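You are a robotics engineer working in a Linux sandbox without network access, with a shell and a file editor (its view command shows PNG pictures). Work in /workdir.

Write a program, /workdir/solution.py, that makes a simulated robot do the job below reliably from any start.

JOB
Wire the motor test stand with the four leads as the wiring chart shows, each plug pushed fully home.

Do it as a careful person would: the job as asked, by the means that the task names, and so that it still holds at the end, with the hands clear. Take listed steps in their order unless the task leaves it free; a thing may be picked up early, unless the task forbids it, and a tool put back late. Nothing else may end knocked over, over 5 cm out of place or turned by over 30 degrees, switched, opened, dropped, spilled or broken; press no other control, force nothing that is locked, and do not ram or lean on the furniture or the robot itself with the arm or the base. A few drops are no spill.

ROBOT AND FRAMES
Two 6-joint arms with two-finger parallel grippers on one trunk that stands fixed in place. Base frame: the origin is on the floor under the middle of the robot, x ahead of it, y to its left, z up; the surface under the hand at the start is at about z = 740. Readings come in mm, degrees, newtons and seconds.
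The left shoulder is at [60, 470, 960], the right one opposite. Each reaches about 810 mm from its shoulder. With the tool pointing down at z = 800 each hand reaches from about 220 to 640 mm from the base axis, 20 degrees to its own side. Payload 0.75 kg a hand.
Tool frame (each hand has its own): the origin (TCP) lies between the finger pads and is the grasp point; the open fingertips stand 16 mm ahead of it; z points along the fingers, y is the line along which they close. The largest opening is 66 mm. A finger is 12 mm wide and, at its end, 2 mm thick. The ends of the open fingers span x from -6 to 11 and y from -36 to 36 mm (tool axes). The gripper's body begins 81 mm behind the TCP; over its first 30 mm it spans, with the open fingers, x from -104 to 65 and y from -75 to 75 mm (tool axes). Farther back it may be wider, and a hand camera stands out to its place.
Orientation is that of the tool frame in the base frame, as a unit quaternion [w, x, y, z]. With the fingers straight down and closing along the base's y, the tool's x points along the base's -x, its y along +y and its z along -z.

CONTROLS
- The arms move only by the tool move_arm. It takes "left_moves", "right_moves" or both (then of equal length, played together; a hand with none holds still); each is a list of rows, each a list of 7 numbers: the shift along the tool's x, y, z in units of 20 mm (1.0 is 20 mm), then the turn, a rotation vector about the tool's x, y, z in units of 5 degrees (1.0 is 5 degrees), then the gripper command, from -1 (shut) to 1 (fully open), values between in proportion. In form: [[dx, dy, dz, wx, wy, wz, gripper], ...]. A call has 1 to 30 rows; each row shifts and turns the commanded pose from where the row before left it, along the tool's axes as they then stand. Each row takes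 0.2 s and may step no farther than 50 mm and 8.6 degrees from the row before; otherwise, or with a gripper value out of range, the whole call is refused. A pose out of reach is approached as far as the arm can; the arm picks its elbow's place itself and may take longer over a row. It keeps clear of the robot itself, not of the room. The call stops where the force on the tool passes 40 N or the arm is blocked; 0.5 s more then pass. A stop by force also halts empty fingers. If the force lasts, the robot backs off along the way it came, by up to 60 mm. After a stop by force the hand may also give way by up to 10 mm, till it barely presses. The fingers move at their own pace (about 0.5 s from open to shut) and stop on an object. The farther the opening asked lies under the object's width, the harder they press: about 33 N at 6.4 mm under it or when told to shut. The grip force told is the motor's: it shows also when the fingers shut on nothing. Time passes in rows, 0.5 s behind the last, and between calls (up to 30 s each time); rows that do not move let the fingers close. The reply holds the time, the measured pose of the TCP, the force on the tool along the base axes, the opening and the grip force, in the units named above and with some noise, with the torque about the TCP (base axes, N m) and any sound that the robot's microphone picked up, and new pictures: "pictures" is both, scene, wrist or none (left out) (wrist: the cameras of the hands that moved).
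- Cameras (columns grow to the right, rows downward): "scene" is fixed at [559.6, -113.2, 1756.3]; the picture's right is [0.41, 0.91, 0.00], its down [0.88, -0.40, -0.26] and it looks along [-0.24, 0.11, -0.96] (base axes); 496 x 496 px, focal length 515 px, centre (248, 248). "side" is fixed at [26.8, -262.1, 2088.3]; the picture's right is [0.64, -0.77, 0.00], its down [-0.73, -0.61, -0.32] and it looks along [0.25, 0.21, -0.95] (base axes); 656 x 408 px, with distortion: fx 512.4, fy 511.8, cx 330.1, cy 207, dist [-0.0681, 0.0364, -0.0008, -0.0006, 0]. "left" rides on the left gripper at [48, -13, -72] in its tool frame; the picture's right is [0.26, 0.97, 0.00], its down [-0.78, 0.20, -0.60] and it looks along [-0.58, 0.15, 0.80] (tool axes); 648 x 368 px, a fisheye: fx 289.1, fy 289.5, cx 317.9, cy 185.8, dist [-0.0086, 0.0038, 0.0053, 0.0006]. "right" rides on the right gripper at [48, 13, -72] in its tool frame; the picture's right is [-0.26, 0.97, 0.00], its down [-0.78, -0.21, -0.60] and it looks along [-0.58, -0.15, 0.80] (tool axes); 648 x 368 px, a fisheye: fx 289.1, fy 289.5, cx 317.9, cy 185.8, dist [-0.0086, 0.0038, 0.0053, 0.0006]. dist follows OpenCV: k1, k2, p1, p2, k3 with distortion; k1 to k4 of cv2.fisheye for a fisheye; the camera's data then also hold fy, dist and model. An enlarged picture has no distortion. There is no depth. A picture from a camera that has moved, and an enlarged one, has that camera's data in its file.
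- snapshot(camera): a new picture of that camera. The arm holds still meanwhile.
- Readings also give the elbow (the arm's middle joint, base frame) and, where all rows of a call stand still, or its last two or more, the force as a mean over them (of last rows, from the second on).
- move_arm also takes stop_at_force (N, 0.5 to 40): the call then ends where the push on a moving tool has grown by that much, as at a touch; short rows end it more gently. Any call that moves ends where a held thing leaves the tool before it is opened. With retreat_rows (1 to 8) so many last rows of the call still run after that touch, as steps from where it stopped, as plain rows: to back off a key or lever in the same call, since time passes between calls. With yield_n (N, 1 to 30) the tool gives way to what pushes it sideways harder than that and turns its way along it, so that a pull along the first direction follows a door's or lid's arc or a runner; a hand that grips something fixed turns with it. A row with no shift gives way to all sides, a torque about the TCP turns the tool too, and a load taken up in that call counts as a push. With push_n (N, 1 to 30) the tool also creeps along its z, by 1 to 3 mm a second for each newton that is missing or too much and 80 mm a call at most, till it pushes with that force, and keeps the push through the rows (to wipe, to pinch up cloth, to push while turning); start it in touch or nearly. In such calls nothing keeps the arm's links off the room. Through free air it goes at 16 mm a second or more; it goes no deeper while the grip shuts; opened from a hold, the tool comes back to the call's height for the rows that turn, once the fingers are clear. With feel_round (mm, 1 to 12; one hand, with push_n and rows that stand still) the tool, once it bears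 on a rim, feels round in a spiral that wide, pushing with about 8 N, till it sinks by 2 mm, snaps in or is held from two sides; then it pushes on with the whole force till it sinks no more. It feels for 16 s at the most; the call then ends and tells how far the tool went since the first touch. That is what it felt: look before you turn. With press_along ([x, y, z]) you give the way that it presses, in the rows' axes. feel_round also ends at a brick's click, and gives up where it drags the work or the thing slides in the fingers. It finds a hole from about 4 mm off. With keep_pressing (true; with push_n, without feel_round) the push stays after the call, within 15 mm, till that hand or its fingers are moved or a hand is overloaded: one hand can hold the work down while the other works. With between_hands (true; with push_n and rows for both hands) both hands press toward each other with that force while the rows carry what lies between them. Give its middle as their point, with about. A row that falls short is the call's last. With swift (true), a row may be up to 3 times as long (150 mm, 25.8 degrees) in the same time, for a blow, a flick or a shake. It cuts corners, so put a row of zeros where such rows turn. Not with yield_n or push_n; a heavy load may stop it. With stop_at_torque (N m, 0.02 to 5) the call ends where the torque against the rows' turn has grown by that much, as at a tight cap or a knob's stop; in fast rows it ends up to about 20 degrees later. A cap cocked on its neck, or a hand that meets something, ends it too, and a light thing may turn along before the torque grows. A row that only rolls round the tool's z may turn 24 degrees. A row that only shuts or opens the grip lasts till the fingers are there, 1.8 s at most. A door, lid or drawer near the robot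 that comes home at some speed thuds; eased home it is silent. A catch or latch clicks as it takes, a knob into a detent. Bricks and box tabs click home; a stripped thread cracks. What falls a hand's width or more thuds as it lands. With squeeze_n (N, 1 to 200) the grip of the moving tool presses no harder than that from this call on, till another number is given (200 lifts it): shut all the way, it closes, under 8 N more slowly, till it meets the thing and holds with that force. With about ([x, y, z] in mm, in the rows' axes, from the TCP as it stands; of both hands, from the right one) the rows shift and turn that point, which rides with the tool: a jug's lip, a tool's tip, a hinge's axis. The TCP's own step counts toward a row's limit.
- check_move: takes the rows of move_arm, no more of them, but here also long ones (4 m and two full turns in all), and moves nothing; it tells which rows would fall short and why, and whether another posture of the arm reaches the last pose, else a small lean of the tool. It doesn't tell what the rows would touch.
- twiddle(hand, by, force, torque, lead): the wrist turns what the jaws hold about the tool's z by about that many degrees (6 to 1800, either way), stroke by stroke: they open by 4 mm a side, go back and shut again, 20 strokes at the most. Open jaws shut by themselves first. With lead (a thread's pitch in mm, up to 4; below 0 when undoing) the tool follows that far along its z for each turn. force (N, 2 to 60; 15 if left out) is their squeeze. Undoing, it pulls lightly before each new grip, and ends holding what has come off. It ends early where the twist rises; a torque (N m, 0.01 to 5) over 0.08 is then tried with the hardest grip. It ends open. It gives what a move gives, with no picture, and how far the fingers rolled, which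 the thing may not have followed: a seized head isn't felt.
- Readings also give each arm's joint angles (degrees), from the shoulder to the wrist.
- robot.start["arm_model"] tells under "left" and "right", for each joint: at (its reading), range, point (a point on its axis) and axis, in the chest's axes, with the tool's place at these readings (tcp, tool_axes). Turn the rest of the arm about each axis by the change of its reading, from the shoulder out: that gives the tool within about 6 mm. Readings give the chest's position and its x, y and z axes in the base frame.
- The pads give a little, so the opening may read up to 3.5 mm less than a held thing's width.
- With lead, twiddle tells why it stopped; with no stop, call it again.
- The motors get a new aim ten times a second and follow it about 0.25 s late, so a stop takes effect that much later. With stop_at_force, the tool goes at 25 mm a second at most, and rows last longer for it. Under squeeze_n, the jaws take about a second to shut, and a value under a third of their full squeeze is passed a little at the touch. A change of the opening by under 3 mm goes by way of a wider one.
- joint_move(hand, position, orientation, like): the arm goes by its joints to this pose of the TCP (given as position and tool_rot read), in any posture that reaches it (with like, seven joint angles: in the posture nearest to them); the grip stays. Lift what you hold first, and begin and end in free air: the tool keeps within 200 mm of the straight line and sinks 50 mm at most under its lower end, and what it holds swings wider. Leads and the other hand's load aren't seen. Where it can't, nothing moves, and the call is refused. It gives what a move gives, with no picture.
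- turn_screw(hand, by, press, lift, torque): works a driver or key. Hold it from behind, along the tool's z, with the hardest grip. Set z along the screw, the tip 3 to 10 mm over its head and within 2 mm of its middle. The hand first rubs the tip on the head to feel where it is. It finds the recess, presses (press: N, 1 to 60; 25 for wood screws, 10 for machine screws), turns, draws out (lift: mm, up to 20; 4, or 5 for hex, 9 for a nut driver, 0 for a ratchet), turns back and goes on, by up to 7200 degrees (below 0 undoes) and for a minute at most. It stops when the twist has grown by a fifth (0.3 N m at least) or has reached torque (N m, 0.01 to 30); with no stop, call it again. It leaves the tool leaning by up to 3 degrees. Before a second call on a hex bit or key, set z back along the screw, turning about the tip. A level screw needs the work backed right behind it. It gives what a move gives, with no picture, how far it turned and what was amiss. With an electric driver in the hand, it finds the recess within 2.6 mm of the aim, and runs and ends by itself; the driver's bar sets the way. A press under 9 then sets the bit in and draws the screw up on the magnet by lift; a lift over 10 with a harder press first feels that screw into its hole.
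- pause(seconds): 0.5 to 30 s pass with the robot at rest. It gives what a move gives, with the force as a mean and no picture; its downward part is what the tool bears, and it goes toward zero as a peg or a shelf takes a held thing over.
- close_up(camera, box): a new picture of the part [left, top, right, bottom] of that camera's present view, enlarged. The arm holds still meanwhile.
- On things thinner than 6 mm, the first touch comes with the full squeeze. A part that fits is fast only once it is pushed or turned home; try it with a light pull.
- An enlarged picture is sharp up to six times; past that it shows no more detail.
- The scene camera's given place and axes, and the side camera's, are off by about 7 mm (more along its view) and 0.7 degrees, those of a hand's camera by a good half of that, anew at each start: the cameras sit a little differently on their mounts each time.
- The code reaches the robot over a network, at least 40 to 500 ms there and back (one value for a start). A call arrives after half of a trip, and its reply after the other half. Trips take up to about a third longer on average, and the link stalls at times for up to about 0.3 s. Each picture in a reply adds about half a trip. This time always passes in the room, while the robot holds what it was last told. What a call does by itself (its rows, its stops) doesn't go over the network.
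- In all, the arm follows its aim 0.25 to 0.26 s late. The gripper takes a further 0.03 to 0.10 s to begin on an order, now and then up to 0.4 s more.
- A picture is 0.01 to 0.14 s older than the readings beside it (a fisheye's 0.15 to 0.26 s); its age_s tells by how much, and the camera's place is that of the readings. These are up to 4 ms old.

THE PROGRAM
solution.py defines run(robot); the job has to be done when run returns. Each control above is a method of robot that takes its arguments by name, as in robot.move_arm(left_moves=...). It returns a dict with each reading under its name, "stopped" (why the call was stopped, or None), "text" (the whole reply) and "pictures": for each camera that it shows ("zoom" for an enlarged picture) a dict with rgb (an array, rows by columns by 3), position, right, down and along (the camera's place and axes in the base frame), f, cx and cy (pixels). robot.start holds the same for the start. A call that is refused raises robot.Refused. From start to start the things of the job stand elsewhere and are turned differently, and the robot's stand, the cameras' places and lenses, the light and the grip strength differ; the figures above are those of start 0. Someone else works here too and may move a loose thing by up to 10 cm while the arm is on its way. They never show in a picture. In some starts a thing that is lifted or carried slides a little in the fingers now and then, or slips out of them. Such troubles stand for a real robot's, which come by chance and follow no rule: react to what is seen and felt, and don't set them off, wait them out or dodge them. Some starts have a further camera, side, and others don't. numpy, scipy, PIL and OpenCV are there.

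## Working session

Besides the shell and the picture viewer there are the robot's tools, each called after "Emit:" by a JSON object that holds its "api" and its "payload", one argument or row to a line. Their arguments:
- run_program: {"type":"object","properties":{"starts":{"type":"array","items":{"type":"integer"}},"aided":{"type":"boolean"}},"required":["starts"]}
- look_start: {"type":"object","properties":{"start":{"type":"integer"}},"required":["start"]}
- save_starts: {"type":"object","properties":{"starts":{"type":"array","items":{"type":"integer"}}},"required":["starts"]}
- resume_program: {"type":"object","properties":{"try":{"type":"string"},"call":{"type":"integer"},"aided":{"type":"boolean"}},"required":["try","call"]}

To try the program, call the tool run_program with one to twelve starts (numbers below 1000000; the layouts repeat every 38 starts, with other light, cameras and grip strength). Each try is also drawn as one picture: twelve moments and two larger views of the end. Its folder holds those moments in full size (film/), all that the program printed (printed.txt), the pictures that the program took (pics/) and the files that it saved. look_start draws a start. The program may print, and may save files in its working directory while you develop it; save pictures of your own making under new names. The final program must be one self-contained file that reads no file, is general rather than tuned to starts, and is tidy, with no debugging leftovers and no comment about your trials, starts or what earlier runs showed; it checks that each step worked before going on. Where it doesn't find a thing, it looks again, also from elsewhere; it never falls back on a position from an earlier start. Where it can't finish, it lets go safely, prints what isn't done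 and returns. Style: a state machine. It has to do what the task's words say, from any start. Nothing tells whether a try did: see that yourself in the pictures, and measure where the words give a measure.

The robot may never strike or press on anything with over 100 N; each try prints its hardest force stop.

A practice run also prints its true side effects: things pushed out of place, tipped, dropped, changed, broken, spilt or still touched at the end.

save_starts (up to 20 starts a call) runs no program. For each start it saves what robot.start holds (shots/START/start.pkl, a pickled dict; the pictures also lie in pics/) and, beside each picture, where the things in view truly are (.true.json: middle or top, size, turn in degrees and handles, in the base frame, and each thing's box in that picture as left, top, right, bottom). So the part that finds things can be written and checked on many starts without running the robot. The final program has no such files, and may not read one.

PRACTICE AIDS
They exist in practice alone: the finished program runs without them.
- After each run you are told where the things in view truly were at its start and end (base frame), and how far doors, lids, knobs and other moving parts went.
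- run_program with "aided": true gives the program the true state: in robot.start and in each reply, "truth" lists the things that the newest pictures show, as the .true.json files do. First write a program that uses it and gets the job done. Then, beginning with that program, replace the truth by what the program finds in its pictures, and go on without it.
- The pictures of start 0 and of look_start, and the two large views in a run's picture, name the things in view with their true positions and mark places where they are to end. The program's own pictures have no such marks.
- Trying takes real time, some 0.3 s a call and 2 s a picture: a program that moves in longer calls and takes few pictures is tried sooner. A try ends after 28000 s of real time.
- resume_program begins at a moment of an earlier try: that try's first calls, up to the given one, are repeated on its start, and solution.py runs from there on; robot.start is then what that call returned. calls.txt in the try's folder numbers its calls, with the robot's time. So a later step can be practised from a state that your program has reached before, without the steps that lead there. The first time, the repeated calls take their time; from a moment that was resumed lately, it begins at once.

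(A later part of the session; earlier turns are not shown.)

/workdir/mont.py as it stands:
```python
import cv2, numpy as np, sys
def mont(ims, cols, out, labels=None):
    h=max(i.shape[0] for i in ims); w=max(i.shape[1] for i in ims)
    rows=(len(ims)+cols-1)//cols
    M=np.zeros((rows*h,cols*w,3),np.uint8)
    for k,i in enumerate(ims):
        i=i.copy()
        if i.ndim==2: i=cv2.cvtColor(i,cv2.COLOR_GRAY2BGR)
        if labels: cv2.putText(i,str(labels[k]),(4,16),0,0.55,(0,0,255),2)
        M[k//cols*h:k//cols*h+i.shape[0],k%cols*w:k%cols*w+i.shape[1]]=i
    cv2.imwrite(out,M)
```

View /workdir/v/h.png

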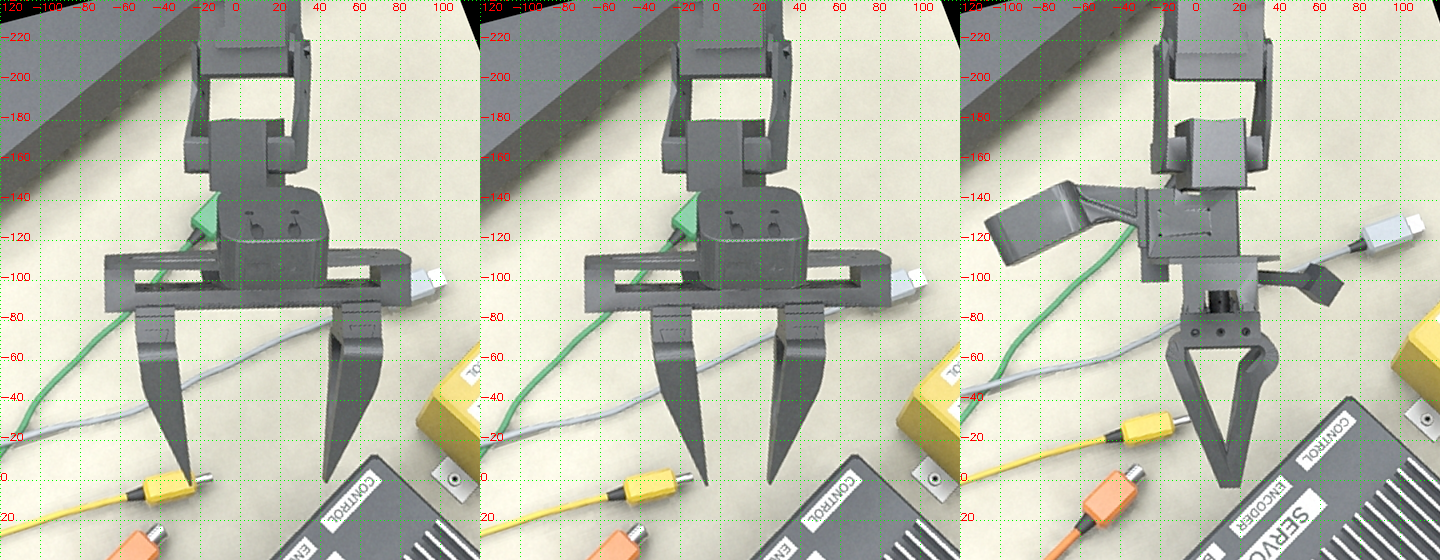

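```bash
cd /workdir && ls && cat parts/p1_geometry.py parts/p2_models.py
```

```text
base.py
caldev.py
calfin.py
calplug.py
dv.py
e1.py
e2.py
geo.py
kin.py
mk.sh
mont.py
ov.py
parts
pics
runs
shots
solution.py
start0
t.py
v
"""Wires the motor test stand: four leads, eight plugs, each pushed fully home.

The arms' readings are only roughly true, so all fine work is guided by the hand cameras: edge
models of the fingers, plugs and devices are fitted to enlarged pictures. Lengths are in mm and
angles in degrees; a pose is a 4 x 4 matrix.
"""
import itertools
from dataclasses import dataclass, field
from functools import cached_property, partial

import cv2
import numpy as np
from scipy.optimize import lsq_linear
from scipy.spatial import ConvexHull
from scipy.spatial.transform import Rotation

# ---------------------------------------------------------------------------- geometry

X, Y, Z = np.eye(3)
inv = np.linalg.inv
norm = np.linalg.norm


def pose(shift=(0, 0, 0), turn=(0, 0, 0)):
    """The pose with this origin and this rotation vector."""
    result = np.eye(4)
    result[:3, :3] = cv2.Rodrigues(np.radians(np.array(turn, float)))[0]
    result[:3, 3] = shift
    return result


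def turn_of(frame):
    return Rotation.from_matrix(frame[:3, :3]).as_rotvec(degrees=True)


def heading(frame):
    """The direction of a pose's x axis, seen from above."""
    return np.degrees(np.arctan2(frame[1, 0], frame[0, 0]))


def place(frame, points):
    return np.asarray(points, float) @ frame[:3, :3].T + frame[:3, 3]


def moved(frame, shift):
    """The pose, shifted along the base's axes."""
    return pose(shift) @ frame


def unit(vectors):
    return vectors / np.maximum(norm(vectors, axis=-1, keepdims=True), 1e-9)


def wrapped(angle):
    return (angle + 180) % 360 - 180


def corners(*spans):
    return np.array(list(itertools.product(*spans)), float)


class Solid:
    """A convex body, with its faces' planes and its edges."""

    def __init__(self, points):
        self.points = np.array(points, float)
        hull = ConvexHull(self.points)
        self.planes = np.unique(hull.equations.round(5), axis=0)
        edges = [(np.intersect1d(hull.simplices[i], hull.simplices[j]), (i, j))
                 for i, others in enumerate(hull.neighbors) for j in others
                 if i < j and hull.equations[i, :3] @ hull.equations[j, :3] < 0.9995]
        self.edges = self.points[np.array([ends for ends, _ in edges])]
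        self.edge_faces = hull.equations[np.array([faces for _, faces in edges]), :3]

    def hides(self, eye, points, margin=0.0):
        """Which points lie behind the body, grown by the margin, as seen from the eye."""
        start = self.planes[:, :3] @ eye + self.planes[:, 3] - margin
        rate = (points - eye) @ self.planes[:, :3].T
        crossing = -start / np.where(np.abs(rate) < 1e-9, 1e-9, rate)
        enters = np.where(rate < 0, crossing, 0).max(axis=1)
        leaves = np.where(rate >= 0, crossing, 1).min(axis=1)
        return np.maximum(enters, 0) < np.minimum(leaves, 1)

    def seen_edges(self, eye):
        """The edges on the outline (the body lies on the side of edge x sight line), and the creases."""
        sight = self.edges[:, 0] - eye
        facing = (np.einsum("efk,ek->ef", self.edge_faces, sight) < 0).sum(axis=1)
        outline = self.edges[facing == 1].copy()
        side = np.cross(outline[:, 1] - outline[:, 0], outline[:, 0] - eye)
        wrong = np.einsum("ek,ek->e", side, self.points.mean(axis=0) - outline[:, 0]) < 0
        outline[wrong] = outline[wrong, ::-1]
        return outline, self.edges[facing == 2]


def octagon(width, height, chamfer):
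    y, z = width / 2, height / 2
    quarter = [(y, z - chamfer), (y - chamfer, z)]
    return np.array([(a * p, b * q) for a, b in corners((-1, 1), (-1, 1)) for p, q in quarter])


def outline_of(size, sides=24):
    """A circle (one number: its diameter) or a rectangle (two numbers), counterclockwise."""
    if len(size) == 2:
        return np.array([(1, 1), (-1, 1), (-1, -1), (1, -1)]) * np.array(size) / 2
    angles = np.arange(sides) * 2 * np.pi / sides
    return np.c_[np.cos(angles), np.sin(angles)] * size[0] / 2


def loft(*sections):
    """The convex body through these (x, cross-section) pairs."""
    return Solid(np.concatenate([np.c_[np.full(len(shape), x), shape] for x, shape in sections]))


def loop(points):
    """The edges of a closed polygon."""
    return np.stack([points, np.roll(points, -1, axis=0)], axis=1)

# ---------------------------------------------------------------------------- what the things look like

BRIGHT, DARK, EITHER, RIM, CREASE = range(5)
"""Kinds of edge: brighter or darker inside, of unknown contrast, and a plug's outline or crease."""

TABLE = 740.0
FINGERTIP = 16.0
FULL_OPENING = 66.0


def finger_section(side, back):
    """A finger's corners this far behind its tip: far inner, near inner, near outer, far outer."""
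    far, near, inner, outer = -5 - 0.36 * back, 5 + 0.189 * back, 0.099 * back - 0.11, 0.453 * back + 1.56
    return np.array([(x, side * y, FINGERTIP - back) for x, y in ((far, inner), (near, inner), (near, outer), (far, outer))])


FINGERS = {side: Solid(np.r_[finger_section(side, 0), finger_section(side, 70)]) for side in (-1, 1)}


def finger_edges(picture, frame, reach):
    """The outline of both fingers' ends, as the hand's camera sees it."""
    edges = []
    for side in (-1, 1):
        tip, root = (finger_section(side, back) + side * Y * picture.opening / 2 for back in (0, 35))
        path = np.array([root[0], tip[0], tip[1], tip[2], root[2]])[::-side]
        edges.append(loop(path)[:-1])
    return [(np.concatenate(edges), DARK, [])]


class PlugShape:
    """A plug. Its origin is the middle of the body's shoulder, and x points along the metal tip."""

    BODY, BOOT = 34.0, 12.0

    def __init__(self, width, height, tip, tip_length, boot):
        self.width, self.height, self.tip_size, self.tip_length = width, height, np.array(tip, float), tip_length
        end, middle = octagon(width - 5, height - 5, 1.7), octagon(width, height, 2.5)
        self.body = loft((0, end), (-2.5, middle), (2.5 - self.BODY, middle), (-self.BODY, end))
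        self.tip = loft((0, outline_of(tip)), (tip_length, outline_of(tip)))
        self.boot = loft((-self.BODY, outline_of(boot[:1])), (-self.BODY - self.BOOT, outline_of(boot[1:])))
        self.cable = loft((-self.BODY - self.BOOT, outline_of([7])), (-self.BODY - self.BOOT - 25, outline_of([12])))

    def screens(self, frame, margin):
        return [(solid, frame, margin) for solid in (self.body, self.tip, self.boot, self.cable)]

    def edges(self, picture, frame, reach, screens=()):
        eye, screens = place(inv(frame), picture.eye), [*screens, *picture.fingers(0.7)]
        outline, creases = self.body.seen_edges(eye)
        before_body = [(self.boot, frame, 0.4), (self.tip, frame, 0.2), (self.cable, frame, 0), *screens]
        groups = [(outline, RIM, before_body)]
        if reach < 17:
            groups.append((self.tip.seen_edges(eye)[0], EITHER, [(self.body, frame, 0.3), *screens]))
            groups.append((self.boot.seen_edges(eye)[0], DARK, [(self.body, frame, -0.3), (self.cable, frame, 0), *screens]))
        if reach < 10:
            groups.append((creases, CREASE, before_body))
        return groups


PLUGS = {
    "orange": PlugShape(21, 21, [12], 11, [11, 7.5]),
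    "yellow": PlugShape(16, 16, [7], 11, [9.5, 5.7]),
    "green": PlugShape(23, 14, [14, 5], 10, [10, 6.5]),
    "grey": PlugShape(21, 17, [12, 8], 10.5, [9.7, 6]),
}


class DeviceShape:
    """A device. Its origin is the middle of its face at the sockets' height, and x points inward."""

    SOCKET_HEIGHT, TOP = 34.0, 30.4

    def __init__(self, width, name_width, sockets, front_labels):
        self.width, self.sockets = width, sockets
        self.solid = Solid(corners((0, 110), (-width / 2, width / 2), (-self.SOCKET_HEIGHT, self.TOP)))
        half = width / 2 - 4
        self.foot = np.array([[(0, -half, -33), (0, half, -33)]])
        self.groups = [(self.on_face(PLUGS[colour].tip_size + 0.95, y, 0), DARK) for colour, y in sockets.items()]
        self.groups += [(np.concatenate([self.on_face([46, 10], y, 21.1) for y in sockets.values()]), front_labels)]
        labels = [self.on_top([10.1, 46], 11.25, y) for y in sockets.values()] + [self.on_top([15.1, name_width], 32.3, 0)]
        self.groups += [(np.concatenate(labels), BRIGHT)]
        self.groups += [(np.array([[(x, -half, z), (x, half, z)] for x, z in ((0, 27.25), (2.9, self.TOP))]), EITHER)]

    @staticmethod
    def on_face(size, y, z):
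        shape = outline_of(size, 16)[::-1] + (y, z)
        return loop(np.c_[np.zeros(len(shape)), shape])

    def on_top(self, size, x, y):
        return loop(np.c_[outline_of(size) + (x, y), np.full(4, self.TOP)])

    def edges(self, picture, frame, reach, screens=()):
        screens = [*screens, *picture.fingers(1.0)]
        groups = self.groups + [(self.foot, DARK)] * (reach > 10)
        return [(edges, kind, screens) for edges, kind in groups]


DEVICES = {
    "servo drive": DeviceShape(254, 120, {"orange": -90, "yellow": -30, "green": 30, "grey": 90}, BRIGHT),
    "motor block": DeviceShape(200, 120, {"green": -60, "yellow": 0, "orange": 60}, EITHER),
    "jog box": DeviceShape(90, 76, {"grey": 0}, EITHER),
}
```

```bash
cd /workdir && cat parts/p3_fit.py parts/p5_arm.py parts/dev.py mk.sh
```

```text
# ---------------------------------------------------------------------------- pictures

MAP_BORDER = 160


class Picture:
    """An enlarged picture from a hand camera, with the pose of the tool that took it."""

    def __init__(self, data, tool, mount, opening, white):
        self.rgb = data["rgb"].astype(np.float32)
        self.f, self.centre = data["f"], np.array([data["cx"], data["cy"]]) - 0.5
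        self.tool, self.camera, self.opening, self.white = tool, tool @ mount, opening, white
        self.eye = self.camera[:3, 3]
        smooth = cv2.GaussianBlur(self.rgb, (0, 0), 1.0)
        self.slopes = [cv2.Sobel(smooth, cv2.CV_32F, *axis) / 8 for axis in ((1, 0), (0, 1))]
        self.noise = max(0.15, 1.5 * float(np.median(np.abs(self.slopes[0].mean(axis=2)))))
        self.colours = cv2.GaussianBlur(self.rgb, (0, 0), 1.3)

    def project(self, points):
        local = (points - self.eye) @ self.camera[:3, :3]
        return self.f * local[..., :2] / np.maximum(local[..., 2:], 1.0) + self.centre

    def shows(self, points, border=3):
        pixels = self.project(points)
        ahead = (points - self.eye) @ self.camera[:3, 2] > 5
        return ahead & (pixels >= border).all(axis=-1) & (pixels < len(self.rgb) - border).all(axis=-1)

    def scale_at(self, point):
        """Pixels to a millimetre at this point."""
        return self.f / max((point - self.eye) @ self.camera[:3, 2], 1.0)

    def fingers(self, margin):
        """The hand's own fingers, as things that hide others."""
        return [(FINGERS[side], self.tool @ pose(side * Y * self.opening / 2), margin) for side in (-1, 1)]

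    def hidden(self, points, screens):
        """Which points lie behind any of the screens: (solid, its pose, margin)."""
        result = np.zeros(len(points), bool)
        for solid, frame, margin in screens:
            back = inv(frame)
            result |= solid.hides(place(back, self.eye), place(back, points), margin)
        return result

    def lead_mask(self, colour):
        return colour_mask(self.colours, self.white, colour)

    @cached_property
    def edge_maps(self):
        """At half size: how well an edge lies near each pixel, for 16 directions and 8 unsigned ones."""
        dx, dy = (slope.mean(axis=2) for slope in self.slopes)
        strength = np.maximum(np.hypot(dx, dy) - 2 * self.noise, 0)
        strength, direction = strength / (strength + 4 * self.noise), np.arctan2(dy, dx)
        maps = [strength * np.clip(6 * np.cos(direction - k * np.pi / 8) - 4.8, 0, 1).astype(np.float32) for k in range(16)]
        maps = [cv2.dilate(each, np.ones((3, 3)))[::2, ::2] for each in maps]
        maps += [np.maximum(maps[k], maps[k + 8]) for k in range(8)]
        maps = [cv2.GaussianBlur(each, (0, 0), 0.8) - cv2.blur(each, (21, 21)) for each in maps]
        return np.pad(np.array(maps), ((0, 0), (MAP_BORDER,) * 2, (MAP_BORDER,) * 2))


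def sample(image, pixels):
    pixels = pixels.astype(np.float32)
    return cv2.remap(image, pixels[..., 0], pixels[..., 1], cv2.INTER_LINEAR, borderMode=cv2.BORDER_REPLICATE)


def colour_mask(rgb, white, colour):
    """How well each pixel has a lead's colour (0 to 1), judged against the table's colour."""
    relative = (rgb + 4) / (white + 4)
    red, blue = np.log(relative[..., 0] / relative[..., 1]), np.log(relative[..., 2] / relative[..., 1])
    level = relative.max(axis=-1)
    tests = {
        "orange": [(red - 0.24) / 0.08, (red + 0.25 * blue + 0.0) / 0.08, (level - 0.26) / 0.06],
        "yellow": [(-blue - 0.3) / 0.1, (-0.25 * blue - red + 0.04) / 0.08, (red + 0.18) / 0.08, (level - 0.26) / 0.06],
        "green": [(-red - 0.27) / 0.1, (-blue + 0.02) / 0.06, (level - 0.17) / 0.05],
        "grey": [(blue - red - 0.13) / 0.07, (blue - 0.06) / 0.05, (red + 0.28) / 0.08, (level - 0.33) / 0.08],
    }[colour]
    return np.clip(0.5 + 0.5 * np.min(tests, axis=0), 0, 1).astype(np.float32)


@dataclass
class Marks:
    """Points along a model's visible edges, with each edge's inward direction in the picture."""
    points: np.ndarray
    pixels: np.ndarray
    inward: np.ndarray
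    kinds: np.ndarray


def marks_of(picture, frame, groups, spacing):
    """Spreads marks over groups of edges: (edges in the model's axes, kind, screens)."""
    found = []
    for edges, kind, screens in groups:
        ends = place(frame, edges)
        span = np.diff(picture.project(ends), axis=1)[:, 0]
        counts = np.clip(np.round(norm(span, axis=1) / spacing), 0, 60).astype(int)
        counts[norm(span, axis=1) > spacing / 4] = np.maximum(counts, 1)[norm(span, axis=1) > spacing / 4]
        which = np.repeat(np.arange(len(ends)), counts)
        share = (np.arange(len(which)) - np.repeat(np.cumsum(counts) - counts, counts) + 0.5) / counts[which]
        points = ends[which, 0] + share[:, None] * (ends[which, 1] - ends[which, 0])
        along = unit(picture.project(points + 0.1 * unit(ends[which, 1] - ends[which, 0])) - picture.project(points))
        keep = picture.shows(points) & ~picture.hidden(points, screens)
        found.append((points[keep], (along[:, ::-1] * (1, -1))[keep], np.full(keep.sum(), kind)))
    points, inward, kinds = (np.concatenate(part) for part in zip(*found))
    return Marks(points, picture.project(points), inward, kinds)


def edge_strength(picture, marks, pixels):
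    """How strongly the picture shows each mark's kind of edge at these pixels (marks x places x 2)."""
    dx, dy = (sample(slope, pixels) for slope in picture.slopes)
    nx, ny = marks.inward[:, 0, None, None], marks.inward[:, 1, None, None]
    across, along = dx * nx + dy * ny, dx * ny - dy * nx
    sign = np.select([marks.kinds == BRIGHT, marks.kinds == DARK], [1, -1], 0)[:, None]
    strength = np.where(sign != 0, sign * across.mean(axis=2), np.sqrt((across ** 2).mean(axis=2)))
    return strength, np.sqrt((along ** 2).mean(axis=2))


def edges_near(picture, marks, reach, mask):
    """The edges that each mark could belong to: their offsets along its inward direction, and weights."""
    steps = np.arange(-reach - 1, reach + 2.0)
    line = marks.pixels[:, None] + steps[None, :, None] * marks.inward[:, None]
    tangent = marks.inward[:, None, ::-1] * (1, -1)
    strength, skew = np.mean([edge_strength(picture, marks, line + k * tangent) for k in (-2.5, 0, 2.5)], axis=0)
    before, middle, after = strength[:, :-2], strength[:, 1:-1], strength[:, 2:]
    peak = (middle > before) & (middle >= after)
    offsets = steps[1:-1] + np.where(peak, 0.5 * (after - before) / np.maximum(2 * middle - before - after, 1e-6), 0)
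    clear = np.maximum(middle - skew[:, 1:-1] - picture.noise, 0)
    weights = peak * clear / (clear + 4 * picture.noise)
    if mask is not None:
        inner, outer = (sample(mask, line[:, 1:-1] + k * marks.inward[:, None]) for k in (3, -3))
        weights *= np.where((marks.kinds == RIM)[:, None], np.clip(1.5 * (inner - outer) + 0.05 * inner, 0, 1), 1)
        weights *= np.where((marks.kinds == CREASE)[:, None], np.maximum(inner, outer), 1)
    return offsets, weights


@dataclass
class Fit:
    """A fitted pose, with the marks used and how far each was confirmed by an edge (0 to 1)."""
    frame: np.ndarray
    marks: Marks
    confirmed: np.ndarray
    cost: float = 0.0

    def share(self, *kinds):
        chosen = np.isin(self.marks.kinds, kinds) if kinds else np.ones(len(self.confirmed), bool)
        return float(self.confirmed[chosen].mean()) if chosen.sum() >= 6 else 0.0


def fit_edges(picture, model, start, expected, pivot, spread, reaches, mask=None):
    """Fits a model's pose to a picture's edges, beginning at the pose start.

    model(picture, frame, reach) gives the groups of edges. The pose is held near the expected one:
    spread says how far it may be shifted along, and turned about, the axes of the pose pivot.
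    """
    frame, back, stiffness = start, inv(pivot), 1 / np.array(spread, float) ** 2
    for reach in reaches:
        marks = marks_of(picture, frame, model(picture, frame, reach), 7)
        if len(marks.points) < 12:
            return Fit(frame, marks, np.zeros(len(marks.points)))
        offsets, weights = edges_near(picture, marks, reach, mask)
        nudges = [pivot @ pose(row[:3], row[3:]) @ back for row in 0.01 * np.eye(6)]
        rates = np.stack([((picture.project(place(nudge, marks.points)) - marks.pixels) * marks.inward).sum(axis=1)
                          for nudge in nudges], axis=1) / 0.01
        change = back @ frame @ inv(expected) @ pivot
        so_far, step = np.r_[change[:3, 3], turn_of(change)], np.zeros(6)
        for width in np.geomspace(reach / 2, max(reach / 6, 0.7), 8):
            pull = weights * np.exp(-0.5 * ((offsets - (rates @ step)[:, None]) / width) ** 2)
            total = pull.sum(axis=1)
            goal, trust = (pull * offsets).sum(axis=1) / (total + 1e-9), total / (total + 0.15)
            weighted = rates.T * trust / (1 + 0.2 * width ** 2)
            step = np.linalg.solve(weighted @ rates + np.diag(stiffness), weighted @ goal - stiffness * so_far)
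        frame = pivot @ pose(step[:3], step[3:]) @ back @ frame
    near = np.abs(offsets - (rates @ step)[:, None]) < 1.3
    return Fit(frame, marks, np.clip(3 * (weights * near).max(axis=1), 0, 1), float((so_far + step) ** 2 @ stiffness))



def match_outline(picture, model, frame, radius, count=1):
    """Slides, turns and scales a model's outline over a picture: the best (score, pose) pairs."""
    marks = marks_of(picture, frame, model(picture, frame, 20), 12)
    if len(marks.points) < 12:
        return []
    middle, reach = marks.points.mean(axis=0), int(min(radius / 2, MAP_BORDER - 50))
    sight, found = unit(middle - picture.eye), []
    angles = np.arctan2(marks.inward[:, 1], marks.inward[:, 0]) + np.pi * (marks.kinds == DARK)
    for twist, further in itertools.product(np.arange(-7.5, 8, 2.5), (-0.1, -0.05, 0, 0.05, 0.1)):
        change = pose(middle + further * (middle - picture.eye), twist * sight) @ pose(-middle)
        pixels = np.round(picture.project(place(change, marks.points)) / 2).astype(int) + MAP_BORDER - reach
        pixels = np.clip(pixels, 0, picture.edge_maps.shape[1] - 2 * reach - 1)
        layers = np.round((angles + np.radians(twist)) * 8 / np.pi).astype(int)
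        layers = np.where(marks.kinds <= DARK, layers % 16, 16 + layers % 8)
        score = sum(picture.edge_maps[k, v:v + 2 * reach + 1, u:u + 2 * reach + 1] for k, (u, v) in zip(layers, pixels))
        peaks = np.argwhere(score >= cv2.dilate(score, np.ones((9, 9))))
        for v, u in peaks[np.argsort(-score[tuple(peaks.T)])[:count]]:
            slide = 2 * np.array([u - reach, v - reach]) / picture.scale_at(place(change, middle))
            found.append((float(score[v, u]), moved(change @ frame, picture.camera[:3, :2] @ slide)))
    best = []
    for score, candidate in sorted(found, key=lambda each: -each[0]):
        if all(norm(picture.project(candidate[:3, 3]) - picture.project(other[:3, 3])) > 10 for _, other in best):
            best.append((score, candidate))
    return best[:count]
# ---------------------------------------------------------------------------- arms

DOWN = pose(turn=180 * Y)


def reading_pose(reply, side):
    w, x, y, z = reply[f"{side}_tool_rot"]
    return pose(reply[f"{side}_position"], Rotation.from_quat([x, y, z, w]).as_rotvec(degrees=True))


def camera_pose(data):
    axes = np.array([data["right"], data["down"], data["along"]]).T
    return pose(data["position"], Rotation.from_matrix(axes).as_rotvec(degrees=True))


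def tool_pose(position, yaw=0.0, tilt=0.0):
    """A hand that points down, leaning its fingers by tilt toward the direction yaw."""
    return pose(position, yaw * Z) @ pose(turn=-tilt * Y) @ DOWN


def between(start, end, step, turn_step):
    """The poses along the straight way from start to end, without the first."""
    shift, turn = end[:3, 3] - start[:3, 3], turn_of(inv(start) @ end)
    count = int(max(1, np.ceil(norm(shift) / step), np.ceil(norm(turn) / turn_step)))
    return [moved(start @ pose(turn=turn * k / count), shift * k / count) for k in range(1, count + 1)]


class Chain:
    """An arm's six joints, and the way from their angles to the tool's pose and back."""

    USED = [0, 1, 3, 4, 5, 6]

    def __init__(self, start, side):
        model, chest = start["arm_model"][side], np.array(start["chest position"])
        self.home, self.limits = np.array(model["at"])[self.USED], np.array(model["range"])[self.USED]
        self.points, self.axes = np.array(model["point"])[self.USED] + chest, unit(np.array(model["axis"])[self.USED])
        self.tool = pose(model["tcp"] + chest, Rotation.from_matrix(np.array(model["tool_axes"]).T).as_rotvec(degrees=True))

    def forward(self, joints):
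        """The tool's pose, and how it changes with each joint."""
        turns = Rotation.from_rotvec(self.axes * (joints - self.home)[:, None], degrees=True).as_matrix()
        frame, axes, points = np.eye(4), np.empty((6, 3)), np.empty((6, 3))
        for k, (turn, point) in enumerate(zip(turns, self.points)):
            axes[k], points[k] = frame[:3, :3] @ self.axes[k], frame[:3, :3] @ point + frame[:3, 3]
            frame[:3, :3] = frame[:3, :3] @ turn
            frame[:3, 3] = points[k] - frame[:3, :3] @ point
        frame = frame @ self.tool
        return frame, np.r_[np.radians(np.cross(axes, frame[:3, 3] - points)).T, axes.T]

    def solve(self, target, joints):
        """The joint angles near these that give the pose, or None."""
        for _ in range(25):
            frame, rates = self.forward(joints)
            error = np.r_[target[:3, 3] - frame[:3, 3], turn_of(target @ inv(frame))]
            if np.abs(error).max() < 0.01:
                return joints
            step = np.linalg.solve(rates.T @ rates + 1e-3 * np.eye(6), rates.T @ error)
            joints = joints + step * min(1, 20 / np.abs(step).max())
        return None

    def dead_band(self, joints):
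        """How far friction lets each joint trail its command; it grows as the arm reaches out."""
        lever = np.degrees(abs(self.forward(joints)[1][2, 1]))
        return np.array([0.0005 * lever, 0.00135 * lever, 0.33, 0.03, 0.03, 0.1])


class Hand:
    """One arm with its gripper and camera."""

    def __init__(self, robot, side):
        self.robot, self.side, self.sign = robot, side, 1 if side == "left" else -1
        self.chain, self.lens = Chain(robot.start, side), robot.start["pictures"][side]
        self.read(robot.start)
        self.mount = self.given_mount = inv(self.tool) @ camera_pose(self.lens)
        self.lead, self.grip, self.white = np.zeros(6), 1.0, np.full(3, 170.0)

    def read(self, reply):
        self.reply, self.tool = reply, reading_pose(reply, self.side)
        self.joints = self.chain.solve(self.tool, np.array(reply[f"{self.side}_joint angles"])[Chain.USED])
        self.opening, self.force = reply[f"{self.side}_gripper_width"], np.array(reply[f"{self.side}_contact_force"])

    def send(self, rows, **options):
        for first in range(0, len(rows), 30):
            self.read(self.robot.move_arm(**{f"{self.side}_moves": rows[first:first + 30]}, **options))
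            note(self, options)  # dev
            if self.reply["stopped"]:
                return False
        return True

    def row(self, start, end):
        step = inv(start) @ end
        return [float(each) for each in (*(step[:3, 3] / 20), *(turn_of(step) / 5), self.grip)]

    def move(self, *targets, step=28, **options):
        """Takes the tool through these poses, leading each joint by its dead band."""
        joints, at, rows = self.joints, self.tool, []
        command = self.chain.forward(joints + self.lead)[0]
        for target in targets:
            for waypoint in between(at, target, step, 6.5):
                following = self.chain.solve(waypoint, joints)
                self.lead = np.where(np.abs(following - joints) > 0.03, self.chain.dead_band(following) * np.sign(following - joints), self.lead)
                aim = self.chain.forward(following + self.lead)[0]
                rows.append(self.row(command, aim))
                joints, command = following, aim
            at = target
        self.wanted = at  # dev
        return self.send(rows, **options)

    def creep(self, target, point):
        """A small step that brings this point of the tool (tool axes) to its place in the target pose.

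        No heavy joint turns back, as that would cost its whole dead band; the tool leans a little instead.
        What the step does not achieve stays in the command, and so presses on whatever is in the way.
        """
        before, rates = self.joints, self.chain.forward(self.joints)[1]
        lever = self.tool[:3, :3] @ point
        rates[:3] += np.radians(np.cross(rates[3:].T, lever)).T
        error = np.r_[place(target, point) - place(self.tool, point), turn_of(target @ inv(self.tool))]
        weights = np.array([1, 1, 1, 0.25, 0.25, 0.25])
        heavy = np.arange(6) < 3
        bounds = np.where(heavy & (self.lead > 0), 0, -2.0), np.where(heavy & (self.lead < 0), 0, 2.0)
        step = lsq_linear(np.r_[rates * weights[:, None], 0.4 * np.eye(6)], np.r_[error * weights, np.zeros(6)], bounds, "bvls").x
        aim = before + self.lead + step
        self.wanted = target  # dev
        done = self.send([self.row(self.chain.forward(before + self.lead)[0], self.chain.forward(aim)[0])])
        self.lead = aim - self.joints
        return done

    def open_to(self, opening, **options):
        self.grip = 2 * opening / FULL_OPENING - 1
        return self.send([[0.0] * 6 + [self.grip]], **options)

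    def look(self, centre, radius):
        """An enlarged picture of what lies within the radius of this point."""
        middle = place(inv(self.tool @ self.mount), centre)
        rim = middle + np.c_[outline_of([2 * radius], 12), np.zeros(12)]
        angle = np.arctan2(norm(rim[:, :2], axis=1), rim[:, 2])
        pixels = unit(rim[:, :2]) * angle[:, None] * self.lens["f"] + (self.lens["cx"], self.lens["cy"])
        size = np.array(self.lens["rgb"].shape[1::-1])
        return self.enlarge([*np.clip(pixels.min(axis=0), 0, size - 40), *np.clip(pixels.max(axis=0), 40, size)])

    def enlarge(self, box):
        data = self.robot.close_up(camera=self.side, box=[int(each) for each in box])["pictures"]["zoom"]
        picture = Picture(data, camera_pose(data) @ inv(self.given_mount), self.mount, self.opening, self.white)
        keep(self, data, picture)  # dev
        return picture

    def find_fingers(self):
        """Finds where the camera truly sits on the hand, from the outline of the open fingers."""
        picture = self.look(place(self.tool, 5 * Z), 55)
        starts = match_outline(picture, finger_edges, picture.tool, 110, 3)
        fits = [fit_edges(picture, finger_edges, start, picture.tool, picture.camera, [5, 5, 5, 0.4, 0.4, 0.4], [16, 9, 5, 4])
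                for _, start in starts]
        fit = max(fits, key=Fit.share)
        show(picture, fit, "fingers")  # dev
        if fit.share() > 0.6:
            self.mount = inv(fit.frame) @ picture.camera
        return fit.share() > 0.6
import pickle, time, os
np.set_printoptions(precision=2, suppress=True, linewidth=170)
LOG, MOVES, SHOWN = [], [], [0]
import builtins
_out=open('log.txt','w',buffering=1)
def log(*a): builtins.print(*a,file=_out)
def keep(hand, data, picture):
    picture.index = len(LOG)
    LOG.append(dict(jpg=cv2.imencode('.png', data['rgb'])[1], f=data['f'], cx=data['cx'], cy=data['cy'], tool=picture.tool, mount=hand.mount, w=hand.opening, white=hand.white, side=hand.side, q=hand.joints, t=hand.reply['clock'], fits=[]))
def note(hand, options):
    r = hand.reply
    err = hand.tool[:3, 3] - hand.wanted[:3, 3] if hasattr(hand, 'wanted') else 0
    MOVES.append(dict(side=hand.side, q=hand.joints, lead=hand.lead.copy(), F=hand.force, M=np.array(r[hand.side + '_torque']), t=r['clock'], truth=r.get('truth')))
    extra = [l for l in r['text'].split('\n') if not l.startswith(('left_', 'right_', 'clock', 'chest')) and 'joints allow' not in l]
    log(f"   {r['clock']:.1f} {hand.side[0]} at", hand.tool[:3, 3], 'err', err, 'F', hand.force, 'w', hand.opening, 'g', r[hand.side + '_grip_force'], options or '', r['stopped'] or '', extra or '')
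def show(picture, fits, tag):
    fits = fits if isinstance(fits, list) else [fits]
    im = (255 * (picture.rgb[..., ::-1] / 255) ** .8).astype(np.uint8).copy()
    for fit in fits:
        if fit is None: continue
        LOG[picture.index]['fits'].append((tag, fit.frame, fit.share()))
        for p, c in zip(fit.marks.pixels, fit.confirmed):
            cv2.circle(im, (int(p[0] * 16), int(p[1] * 16)), 20, (0, 255, 0) if c > .5 else (0, 0, 255), -1, cv2.LINE_AA, 4)
        log(f'  [{picture.index}] {tag}: share {fit.share():.2f} n {len(fit.confirmed)} cost {fit.cost:.1f}', fit.frame[:3, 3], 'hd %.1f' % heading(fit.frame), turn_of(pose(turn=-heading(fit.frame) * Z) @ fit.frame)[:2])
    os.makedirs('o', exist_ok=True); cv2.imwrite(f'o/{picture.index:03d}_{tag.replace(" ", "_")}.jpg', im)
def save():
    pickle.dump((LOG, MOVES), open('log.pkl', 'wb'))
#!/bin/bash
# mk.sh exp.py : development build
cd /workdir; python - "$@" <<'P'
import sys,glob
parts=[open(f).read() for f in sorted(glob.glob('parts/p[0-9]*.py'))]
s='\n\n'.join(parts)+'\n\n'+open('parts/dev.py').read()
for f in sys.argv[1:]: s+='\n\n'+open(f).read()
s+='\n_run=run\ndef run(robot):\n    try: _run(robot)\n    finally: save()\n'
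open('solution.py','w').write(s)
P
```

```bash
cd /workdir && cat e1.py dv.py ov.py; ls shots/0 shots/0/pics; cat shots/0/pics/*scene*.true.json | head -c 2500
```

```text
def fit_plug(pic,col,T0,wide=True,spread=[20,20,20,5,5,15]):
    S=PLUGS[col]; m=pic.lead_mask(col); best=None
    st=[T0]
    if wide:
        dt=cv2.distanceTransform(np.pad((m>.5).astype(np.uint8),1),cv2.DIST_L2,5)[1:-1,1:-1]; v,u=np.nonzero(dt>.85*dt.max())
        r=unit(pic.camera[:3,:3]@np.r_[(np.array([u.mean(),v.mean()])-pic.centre)/pic.f,1]); c=place(T0,-17*X); p=pic.eye+r*((c-pic.eye)@r)
        st=[moved(T0@pose(dx*X),p-c+dz*r) for dx in(-6,0,6) for dz in(-10,0,10)]
    for T in st:
        f=fit_edges(pic,S.edges,T,T0,T0@pose(-17*X),spread,[40,25,16,9,5],m)
        if best is None or (f.confirmed-.3).sum()>(best.confirmed-.3).sum(): best=f
    return best
def fit_dev(pic,name,T0,screens=(),rad=25):
    model=partial(DEVICES[name].edges,screens=screens)
    cand=match_outline(pic,model,T0,rad*pic.scale_at(T0[:3,3]),3) if rad else [(0,T0)]
    return max((fit_edges(pic,model,f,T0,pic.tool,[20,20,20,4,4,4],[16,9,6,4]) for s,f in cand),key=lambda f:(f.confirmed-.3).sum())

def pick(A,col,P,tilt):
    S=PLUGS[col]
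    grasp=lambda P,up=0:P@pose([-17,0,2-S.height/2+up])@tool_pose([0,0,0],0,tilt)@pose(-Z*(16+5*np.tan(np.radians(tilt))))
    A.open_to(45)
    A.move(moved(grasp(P),100*Z),moved(grasp(P),35*Z))
    for up in(20,0):
        pic=A.look(place(P,-17*X),45); f=fit_plug(pic,col,P); show(pic,f,'plug'); P=f.frame
        A.move(grasp(P,up))
    pic=A.look(place(P,-17*X),45); f=fit_plug(pic,col,P,False); show(pic,f,'plug'); P=f.frame
    A.open_to(0); H=inv(A.tool)@P; H=pose(-H[1,3]*Y)@H
    A.move(moved(A.tool,60*Z))
    pic=A.look(place(A.tool@H,-17*X),35); f=fit_plug(pic,col,pic.tool@H,False); show(pic,f,'plug'); H=inv(pic.tool)@f.frame; log('held',H[:3,3],turn_of(inv(H)@inv(grasp(np.eye(4)))))
    return H
def trials(A,col,dev,D,H,offsets):
    S=PLUGS[col]; K=pose(DEVICES[dev].sockets[col]*Y); L=S.tip_length
    def look(rad=0):
        nonlocal H,D
        pic=A.look(place(A.tool@H,0*X),50); f=fit_plug(pic,col,pic.tool@H,False); H=inv(pic.tool)@f.frame
        g=fit_dev(pic,dev,D,S.screens(f.frame,1.5),rad); D=g.frame; show(pic,[f,g],'both'); rel=inv(D@K)@f.frame; log('REL',place(rel,L*X),turn_of(rel),'held',H[:3,3],turn_of(H))
        return place(rel,L*X)
    A.move(moved(D@K@pose(-55*X)@inv(H),30*Z)); look(25)
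    A.move(D@K@pose([-45,0,5])@inv(H)); look(25)
    for dy,dz in offsets:
        log('TRIAL',dy,dz)
        A.move(D@K@pose([-L-25,dy,dz])@inv(H)); A.move(D@K@pose([-L-8,dy,dz])@inv(H)); r=look(); out=[]
        for k in range(16):
            tip=place(inv(D@K)@A.tool@H,L*X); x=tip[0]+(2 if tip[0]<-4.5 else 1.2 if tip[0]<-2 else .7)
            A.creep(D@K@pose([x-L,dy,dz])@inv(H),place(H,L*X))
            if tip[0]>-4.5: r=look(); out.append(r); log('lead',A.lead)
            if r[0]>3 or len([o for o in out if o[0]>-1.3])>=7: break
        log('RESULT',dy,dz,' | '.join('%.1f %.1f %.1f'%tuple(o) for o in out))
        A.move(D@K@pose([-L-15,r[1],r[2]])@inv(H),step=5)
    A.move(D@K@pose([-L-25,0,0])@inv(H)); A.move(D@K@pose([-L-8,0,0])@inv(H)); r=look()
    for k in range(45):
        tip=place(inv(D@K)@A.tool@H,L*X); x=tip[0]+(2 if tip[0]<-4.5 else 1.2 if tip[0]<-2 or tip[0]>2 else .7)
        A.creep(D@K@pose([x-L,0,0])@inv(H),place(H,L*X))
        if tip[0]>-4.5: r=look(); log('lead',A.lead)
        if norm(A.force)>30 or 'click' in A.reply['text']: break
    A.move(A.tool); A.open_to(40); A.move(A.tool@pose(-60*Z))
    pic=A.look(place(D@K,-10*X),55); f=fit_plug(pic,col,D@K,False); g=fit_dev(pic,dev,D,S.screens(f.frame,1.5)); D=g.frame; show(pic,[f,g],'both'); rel=inv(D@K)@f.frame; log('REL',rel[:3,3],turn_of(rel))
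def run(robot):
    A=Hand(robot,'left'); B=Hand(robot,'right')
    B.move(tool_pose([330,-330,1000])); A.move(tool_pose([330,330,960],0,-10))
    A.find_fingers()
    pic=A.look(np.array([300,330,740]),120); A.white=np.median(pic.rgb.reshape(-1,3),0)
    col='grey'; t=[t for t in robot.start['truth'] if t['name']==col+' plug'][0]
    H=pick(A,col,pose(t['centre'],(t['yaw']+90)*Z)@pose(11.5*X),20)
    trials(A,col,'jog box',pose([483,321,774]),H,[(0,0),(.8,0),(0,.8),(-1.4,0),(0,-1.4),(2,0),(0,2)])
import pickle,sys,glob,time
for f in sorted(glob.glob('/workdir/parts/p[0-9]*.py')): exec(compile(open(f).read(),f,'exec'))
from mont import mont
from scipy.optimize import least_squares
np.set_printoptions(precision=2,suppress=True,linewidth=160)
def campose(c):
    T=np.eye(4); T[:3,:3]=Rotation.from_matrix(np.array([c['right'],c['down'],c['along']]).T).as_matrix(); T[:3,3]=c['position']; return T
def toolpose(c):
    T=np.eye(4); T[:3,:3]=c['R']; T[:3,3]=c['p']; return T
def draw(pic,marks,conf=None,size=648,im=None):
    if im is None: im=(255*(pic.rgb[...,::-1]/255)**.8).astype(np.uint8).copy()
    for i,p in enumerate(marks.pixels):
        cv2.circle(im,(int(p[0]*16),int(p[1]*16)),int(18*(648/size)**.7),(0,255,0) if conf is None or conf[i]>.5 else (0,0,255),-1,cv2.LINE_AA,4)
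    return cv2.resize(im,(size,size),interpolation=cv2.INTER_AREA)
import sys,glob,cv2
from mont import mont
run=sys.argv[1]; a=int(sys.argv[2]) if len(sys.argv)>2 else 0; b=int(sys.argv[3]) if len(sys.argv)>3 else 9999; size=int(sys.argv[4]) if len(sys.argv)>4 else 380
d=sorted(glob.glob(f'/workdir/runs/{run}*'))[-1]
fs=[f for f in sorted(glob.glob(d+'/o/*.jpg')) if a<=int(f.split('/')[-1].split('_')[0])<=b and (len(sys.argv)<6 or sys.argv[5] in f)]
mont([cv2.resize(cv2.imread(f),(size,size),interpolation=cv2.INTER_AREA) for f in fs],min(len(fs),1600//size),'/workdir/v/a.png',[f.split('/')[-1][:-4] for f in fs]); print(d,len(fs))
shots/0:
pics
start.pkl

shots/0/pics:
000_left.json
000_left.png
000_left.true.json
000_right.json
000_right.png
000_right.true.json
000_scene.json
000_scene.png
000_scene.true.json
000_side.json
000_side.png
000_side.true.json
{"time_s": 0.0, "things": [{"name": "orange lead", "centre": [419.0, -125.0, 745.0], "corners": [[415.0, 45.0, 750.0], [420.0, -295.0, 750.0], [420.0, -295.0, 750.0], [415.0, 45.0, 750.0]], "top_z": 751.0, "box": [139, 281, 297, 360]}, {"name": "orange plug", "centre": [414.0, 78.0, 750.0], "size": [21.0, 21.0, 46.0], "yaw": 1.0, "tilt": 90, "foot_top_z": [740.0, 761.0], "box": [296, 268, 324, 285]}, {"name": "orange plug", "centre": [420.0, -328.0, 750.0], "size": [21.0, 21.0, 46.0], "yaw": -179.0, "tilt": 90, "foot_top_z": [740.0, 761.0], "box": [111, 357, 141, 375]}, {"name": "grey lead", "centre": [350.0, 179.0, 744.0], "corners": [[288.0, 43.0, 748.0], [288.0, 43.0, 748.0], [405.0, 319.0, 748.0], [405.0, 319.0, 748.0]], "top_z": 749.0, "box": [270, 221, 415, 233]}, {"name": "grey plug", "centre": [418.0, 349.0, 748.0], "size": [21.0, 17.0, 45.0], "yaw": -23.0, "tilt": 90, "foot_top_z": [740.0, 757.0], "box": [415,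 215, 444, 227]}, {"name": "grey plug", "centre": [272.0, 15.0, 748.0], "size": [21.0, 17.0, 45.0], "yaw": 150.0, "tilt": 90, "foot_top_z": [740.0, 757.0], "box": [242, 220, 270, 233]}, {"name": "yellow lead", "centre": [307.0, -104.0, 743.0], "corners": [[246.0, -315.0, 748.0], [246.0, -315.0, 748.0], [384.0, 101.0, 748.0], [384.0, 101.0, 748.0]], "top_z": 749.0, "box": [98, 254, 314, 284]}, {"name": "yellow plug", "centre": [401.0, 129.0, 748.0], "size": [16.0, 16.0, 46.0], "yaw": -31.0, "tilt": 90, "foot_top_z": [740.0, 756.0], "box": [314, 253, 344, 263]}, {"name": "yellow plug", "centre": [237.0, -347.0, 748.0], "size": [16.0, 16.0, 46.0], "yaw": 164.0, "tilt": 90, "foot_top_z": [740.0, 756.0], "box": [69, 280, 98, 291]}, {"name": "green lead", "centre": [311.0, -19.0, 744.0], "corners": [[283.0, 259.0, 747.0], [326.0, -297.0, 747.0], [326.0, -297.0, 747.0], [283.0, 259.0, 747.0]], "top_z": 747.0, "box": [121, 192, 345, 316]}, {"name": "green plug", "centre": [281.0, 292.0, 747.0], "size": [23.0, 14.0, 45.0], "yaw": 4.0, "tilt": 90, "foot_top_z": [740.0, 754.0], "box": [361, 169, 385, 186]}, {"name": "green plug", "centre": [323.0, -330.0, 747.0], "size": [23.0, 14.0, 45.0], "yaw": 175.0, "tilt": 90, "foot_top_z": [740.0, 754.0], "box": [92, 312, 122, 329]}, {"name": "wiring chart", "centre": [736.0, -4.0, 873.0], "size": [420.0, 193.0, 265.0], "yaw": -90.0, "tilt": 0, "foot_top_z": [740.0, 1005.0], "box": [225, 353, 496, 496]}]}
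```

```bash
cd /workdir && cat mont.py; python - <<'P'
import cv2,numpy as np
from mont import mont
ims=[cv2.imread(f'shots/{k}/pics/000_scene.png') for k in (0,1,3,4,9,15,17,26)]
mont(ims,4,'v/a.png',[str(k) for k in (0,1,3,4,9,15,17,26)])
P
python -c "
import cv2
from mont import mont
ims=[cv2.imread(f'shots/{k}/pics/000_{c}.png') for k in (0,3,15) for c in ('left','right')]
mont(ims,2,'v/b.png',[f'{k}{c}' for k in (0,3,15) for c in 'lr'])
"; cat runs/014*/printed.txt | tail -5
```

```text
import cv2, numpy as np, sys
def mont(ims, cols, out, labels=None):
    h=max(i.shape[0] for i in ims); w=max(i.shape[1] for i in ims)
    rows=(len(ims)+cols-1)//cols
    M=np.zeros((rows*h,cols*w,3),np.uint8)
    for k,i in enumerate(ims):
        i=i.copy()
        if i.ndim==2: i=cv2.cvtColor(i,cv2.COLOR_GRAY2BGR)
        if labels: cv2.putText(i,str(labels[k]),(4,16),0,0.55,(0,0,255),2)
        M[k//cols*h:k//cols*h+i.shape[0],k%cols*w:k%cols*w+i.shape[1]]=i
    cv2.imwrite(out,M)
```

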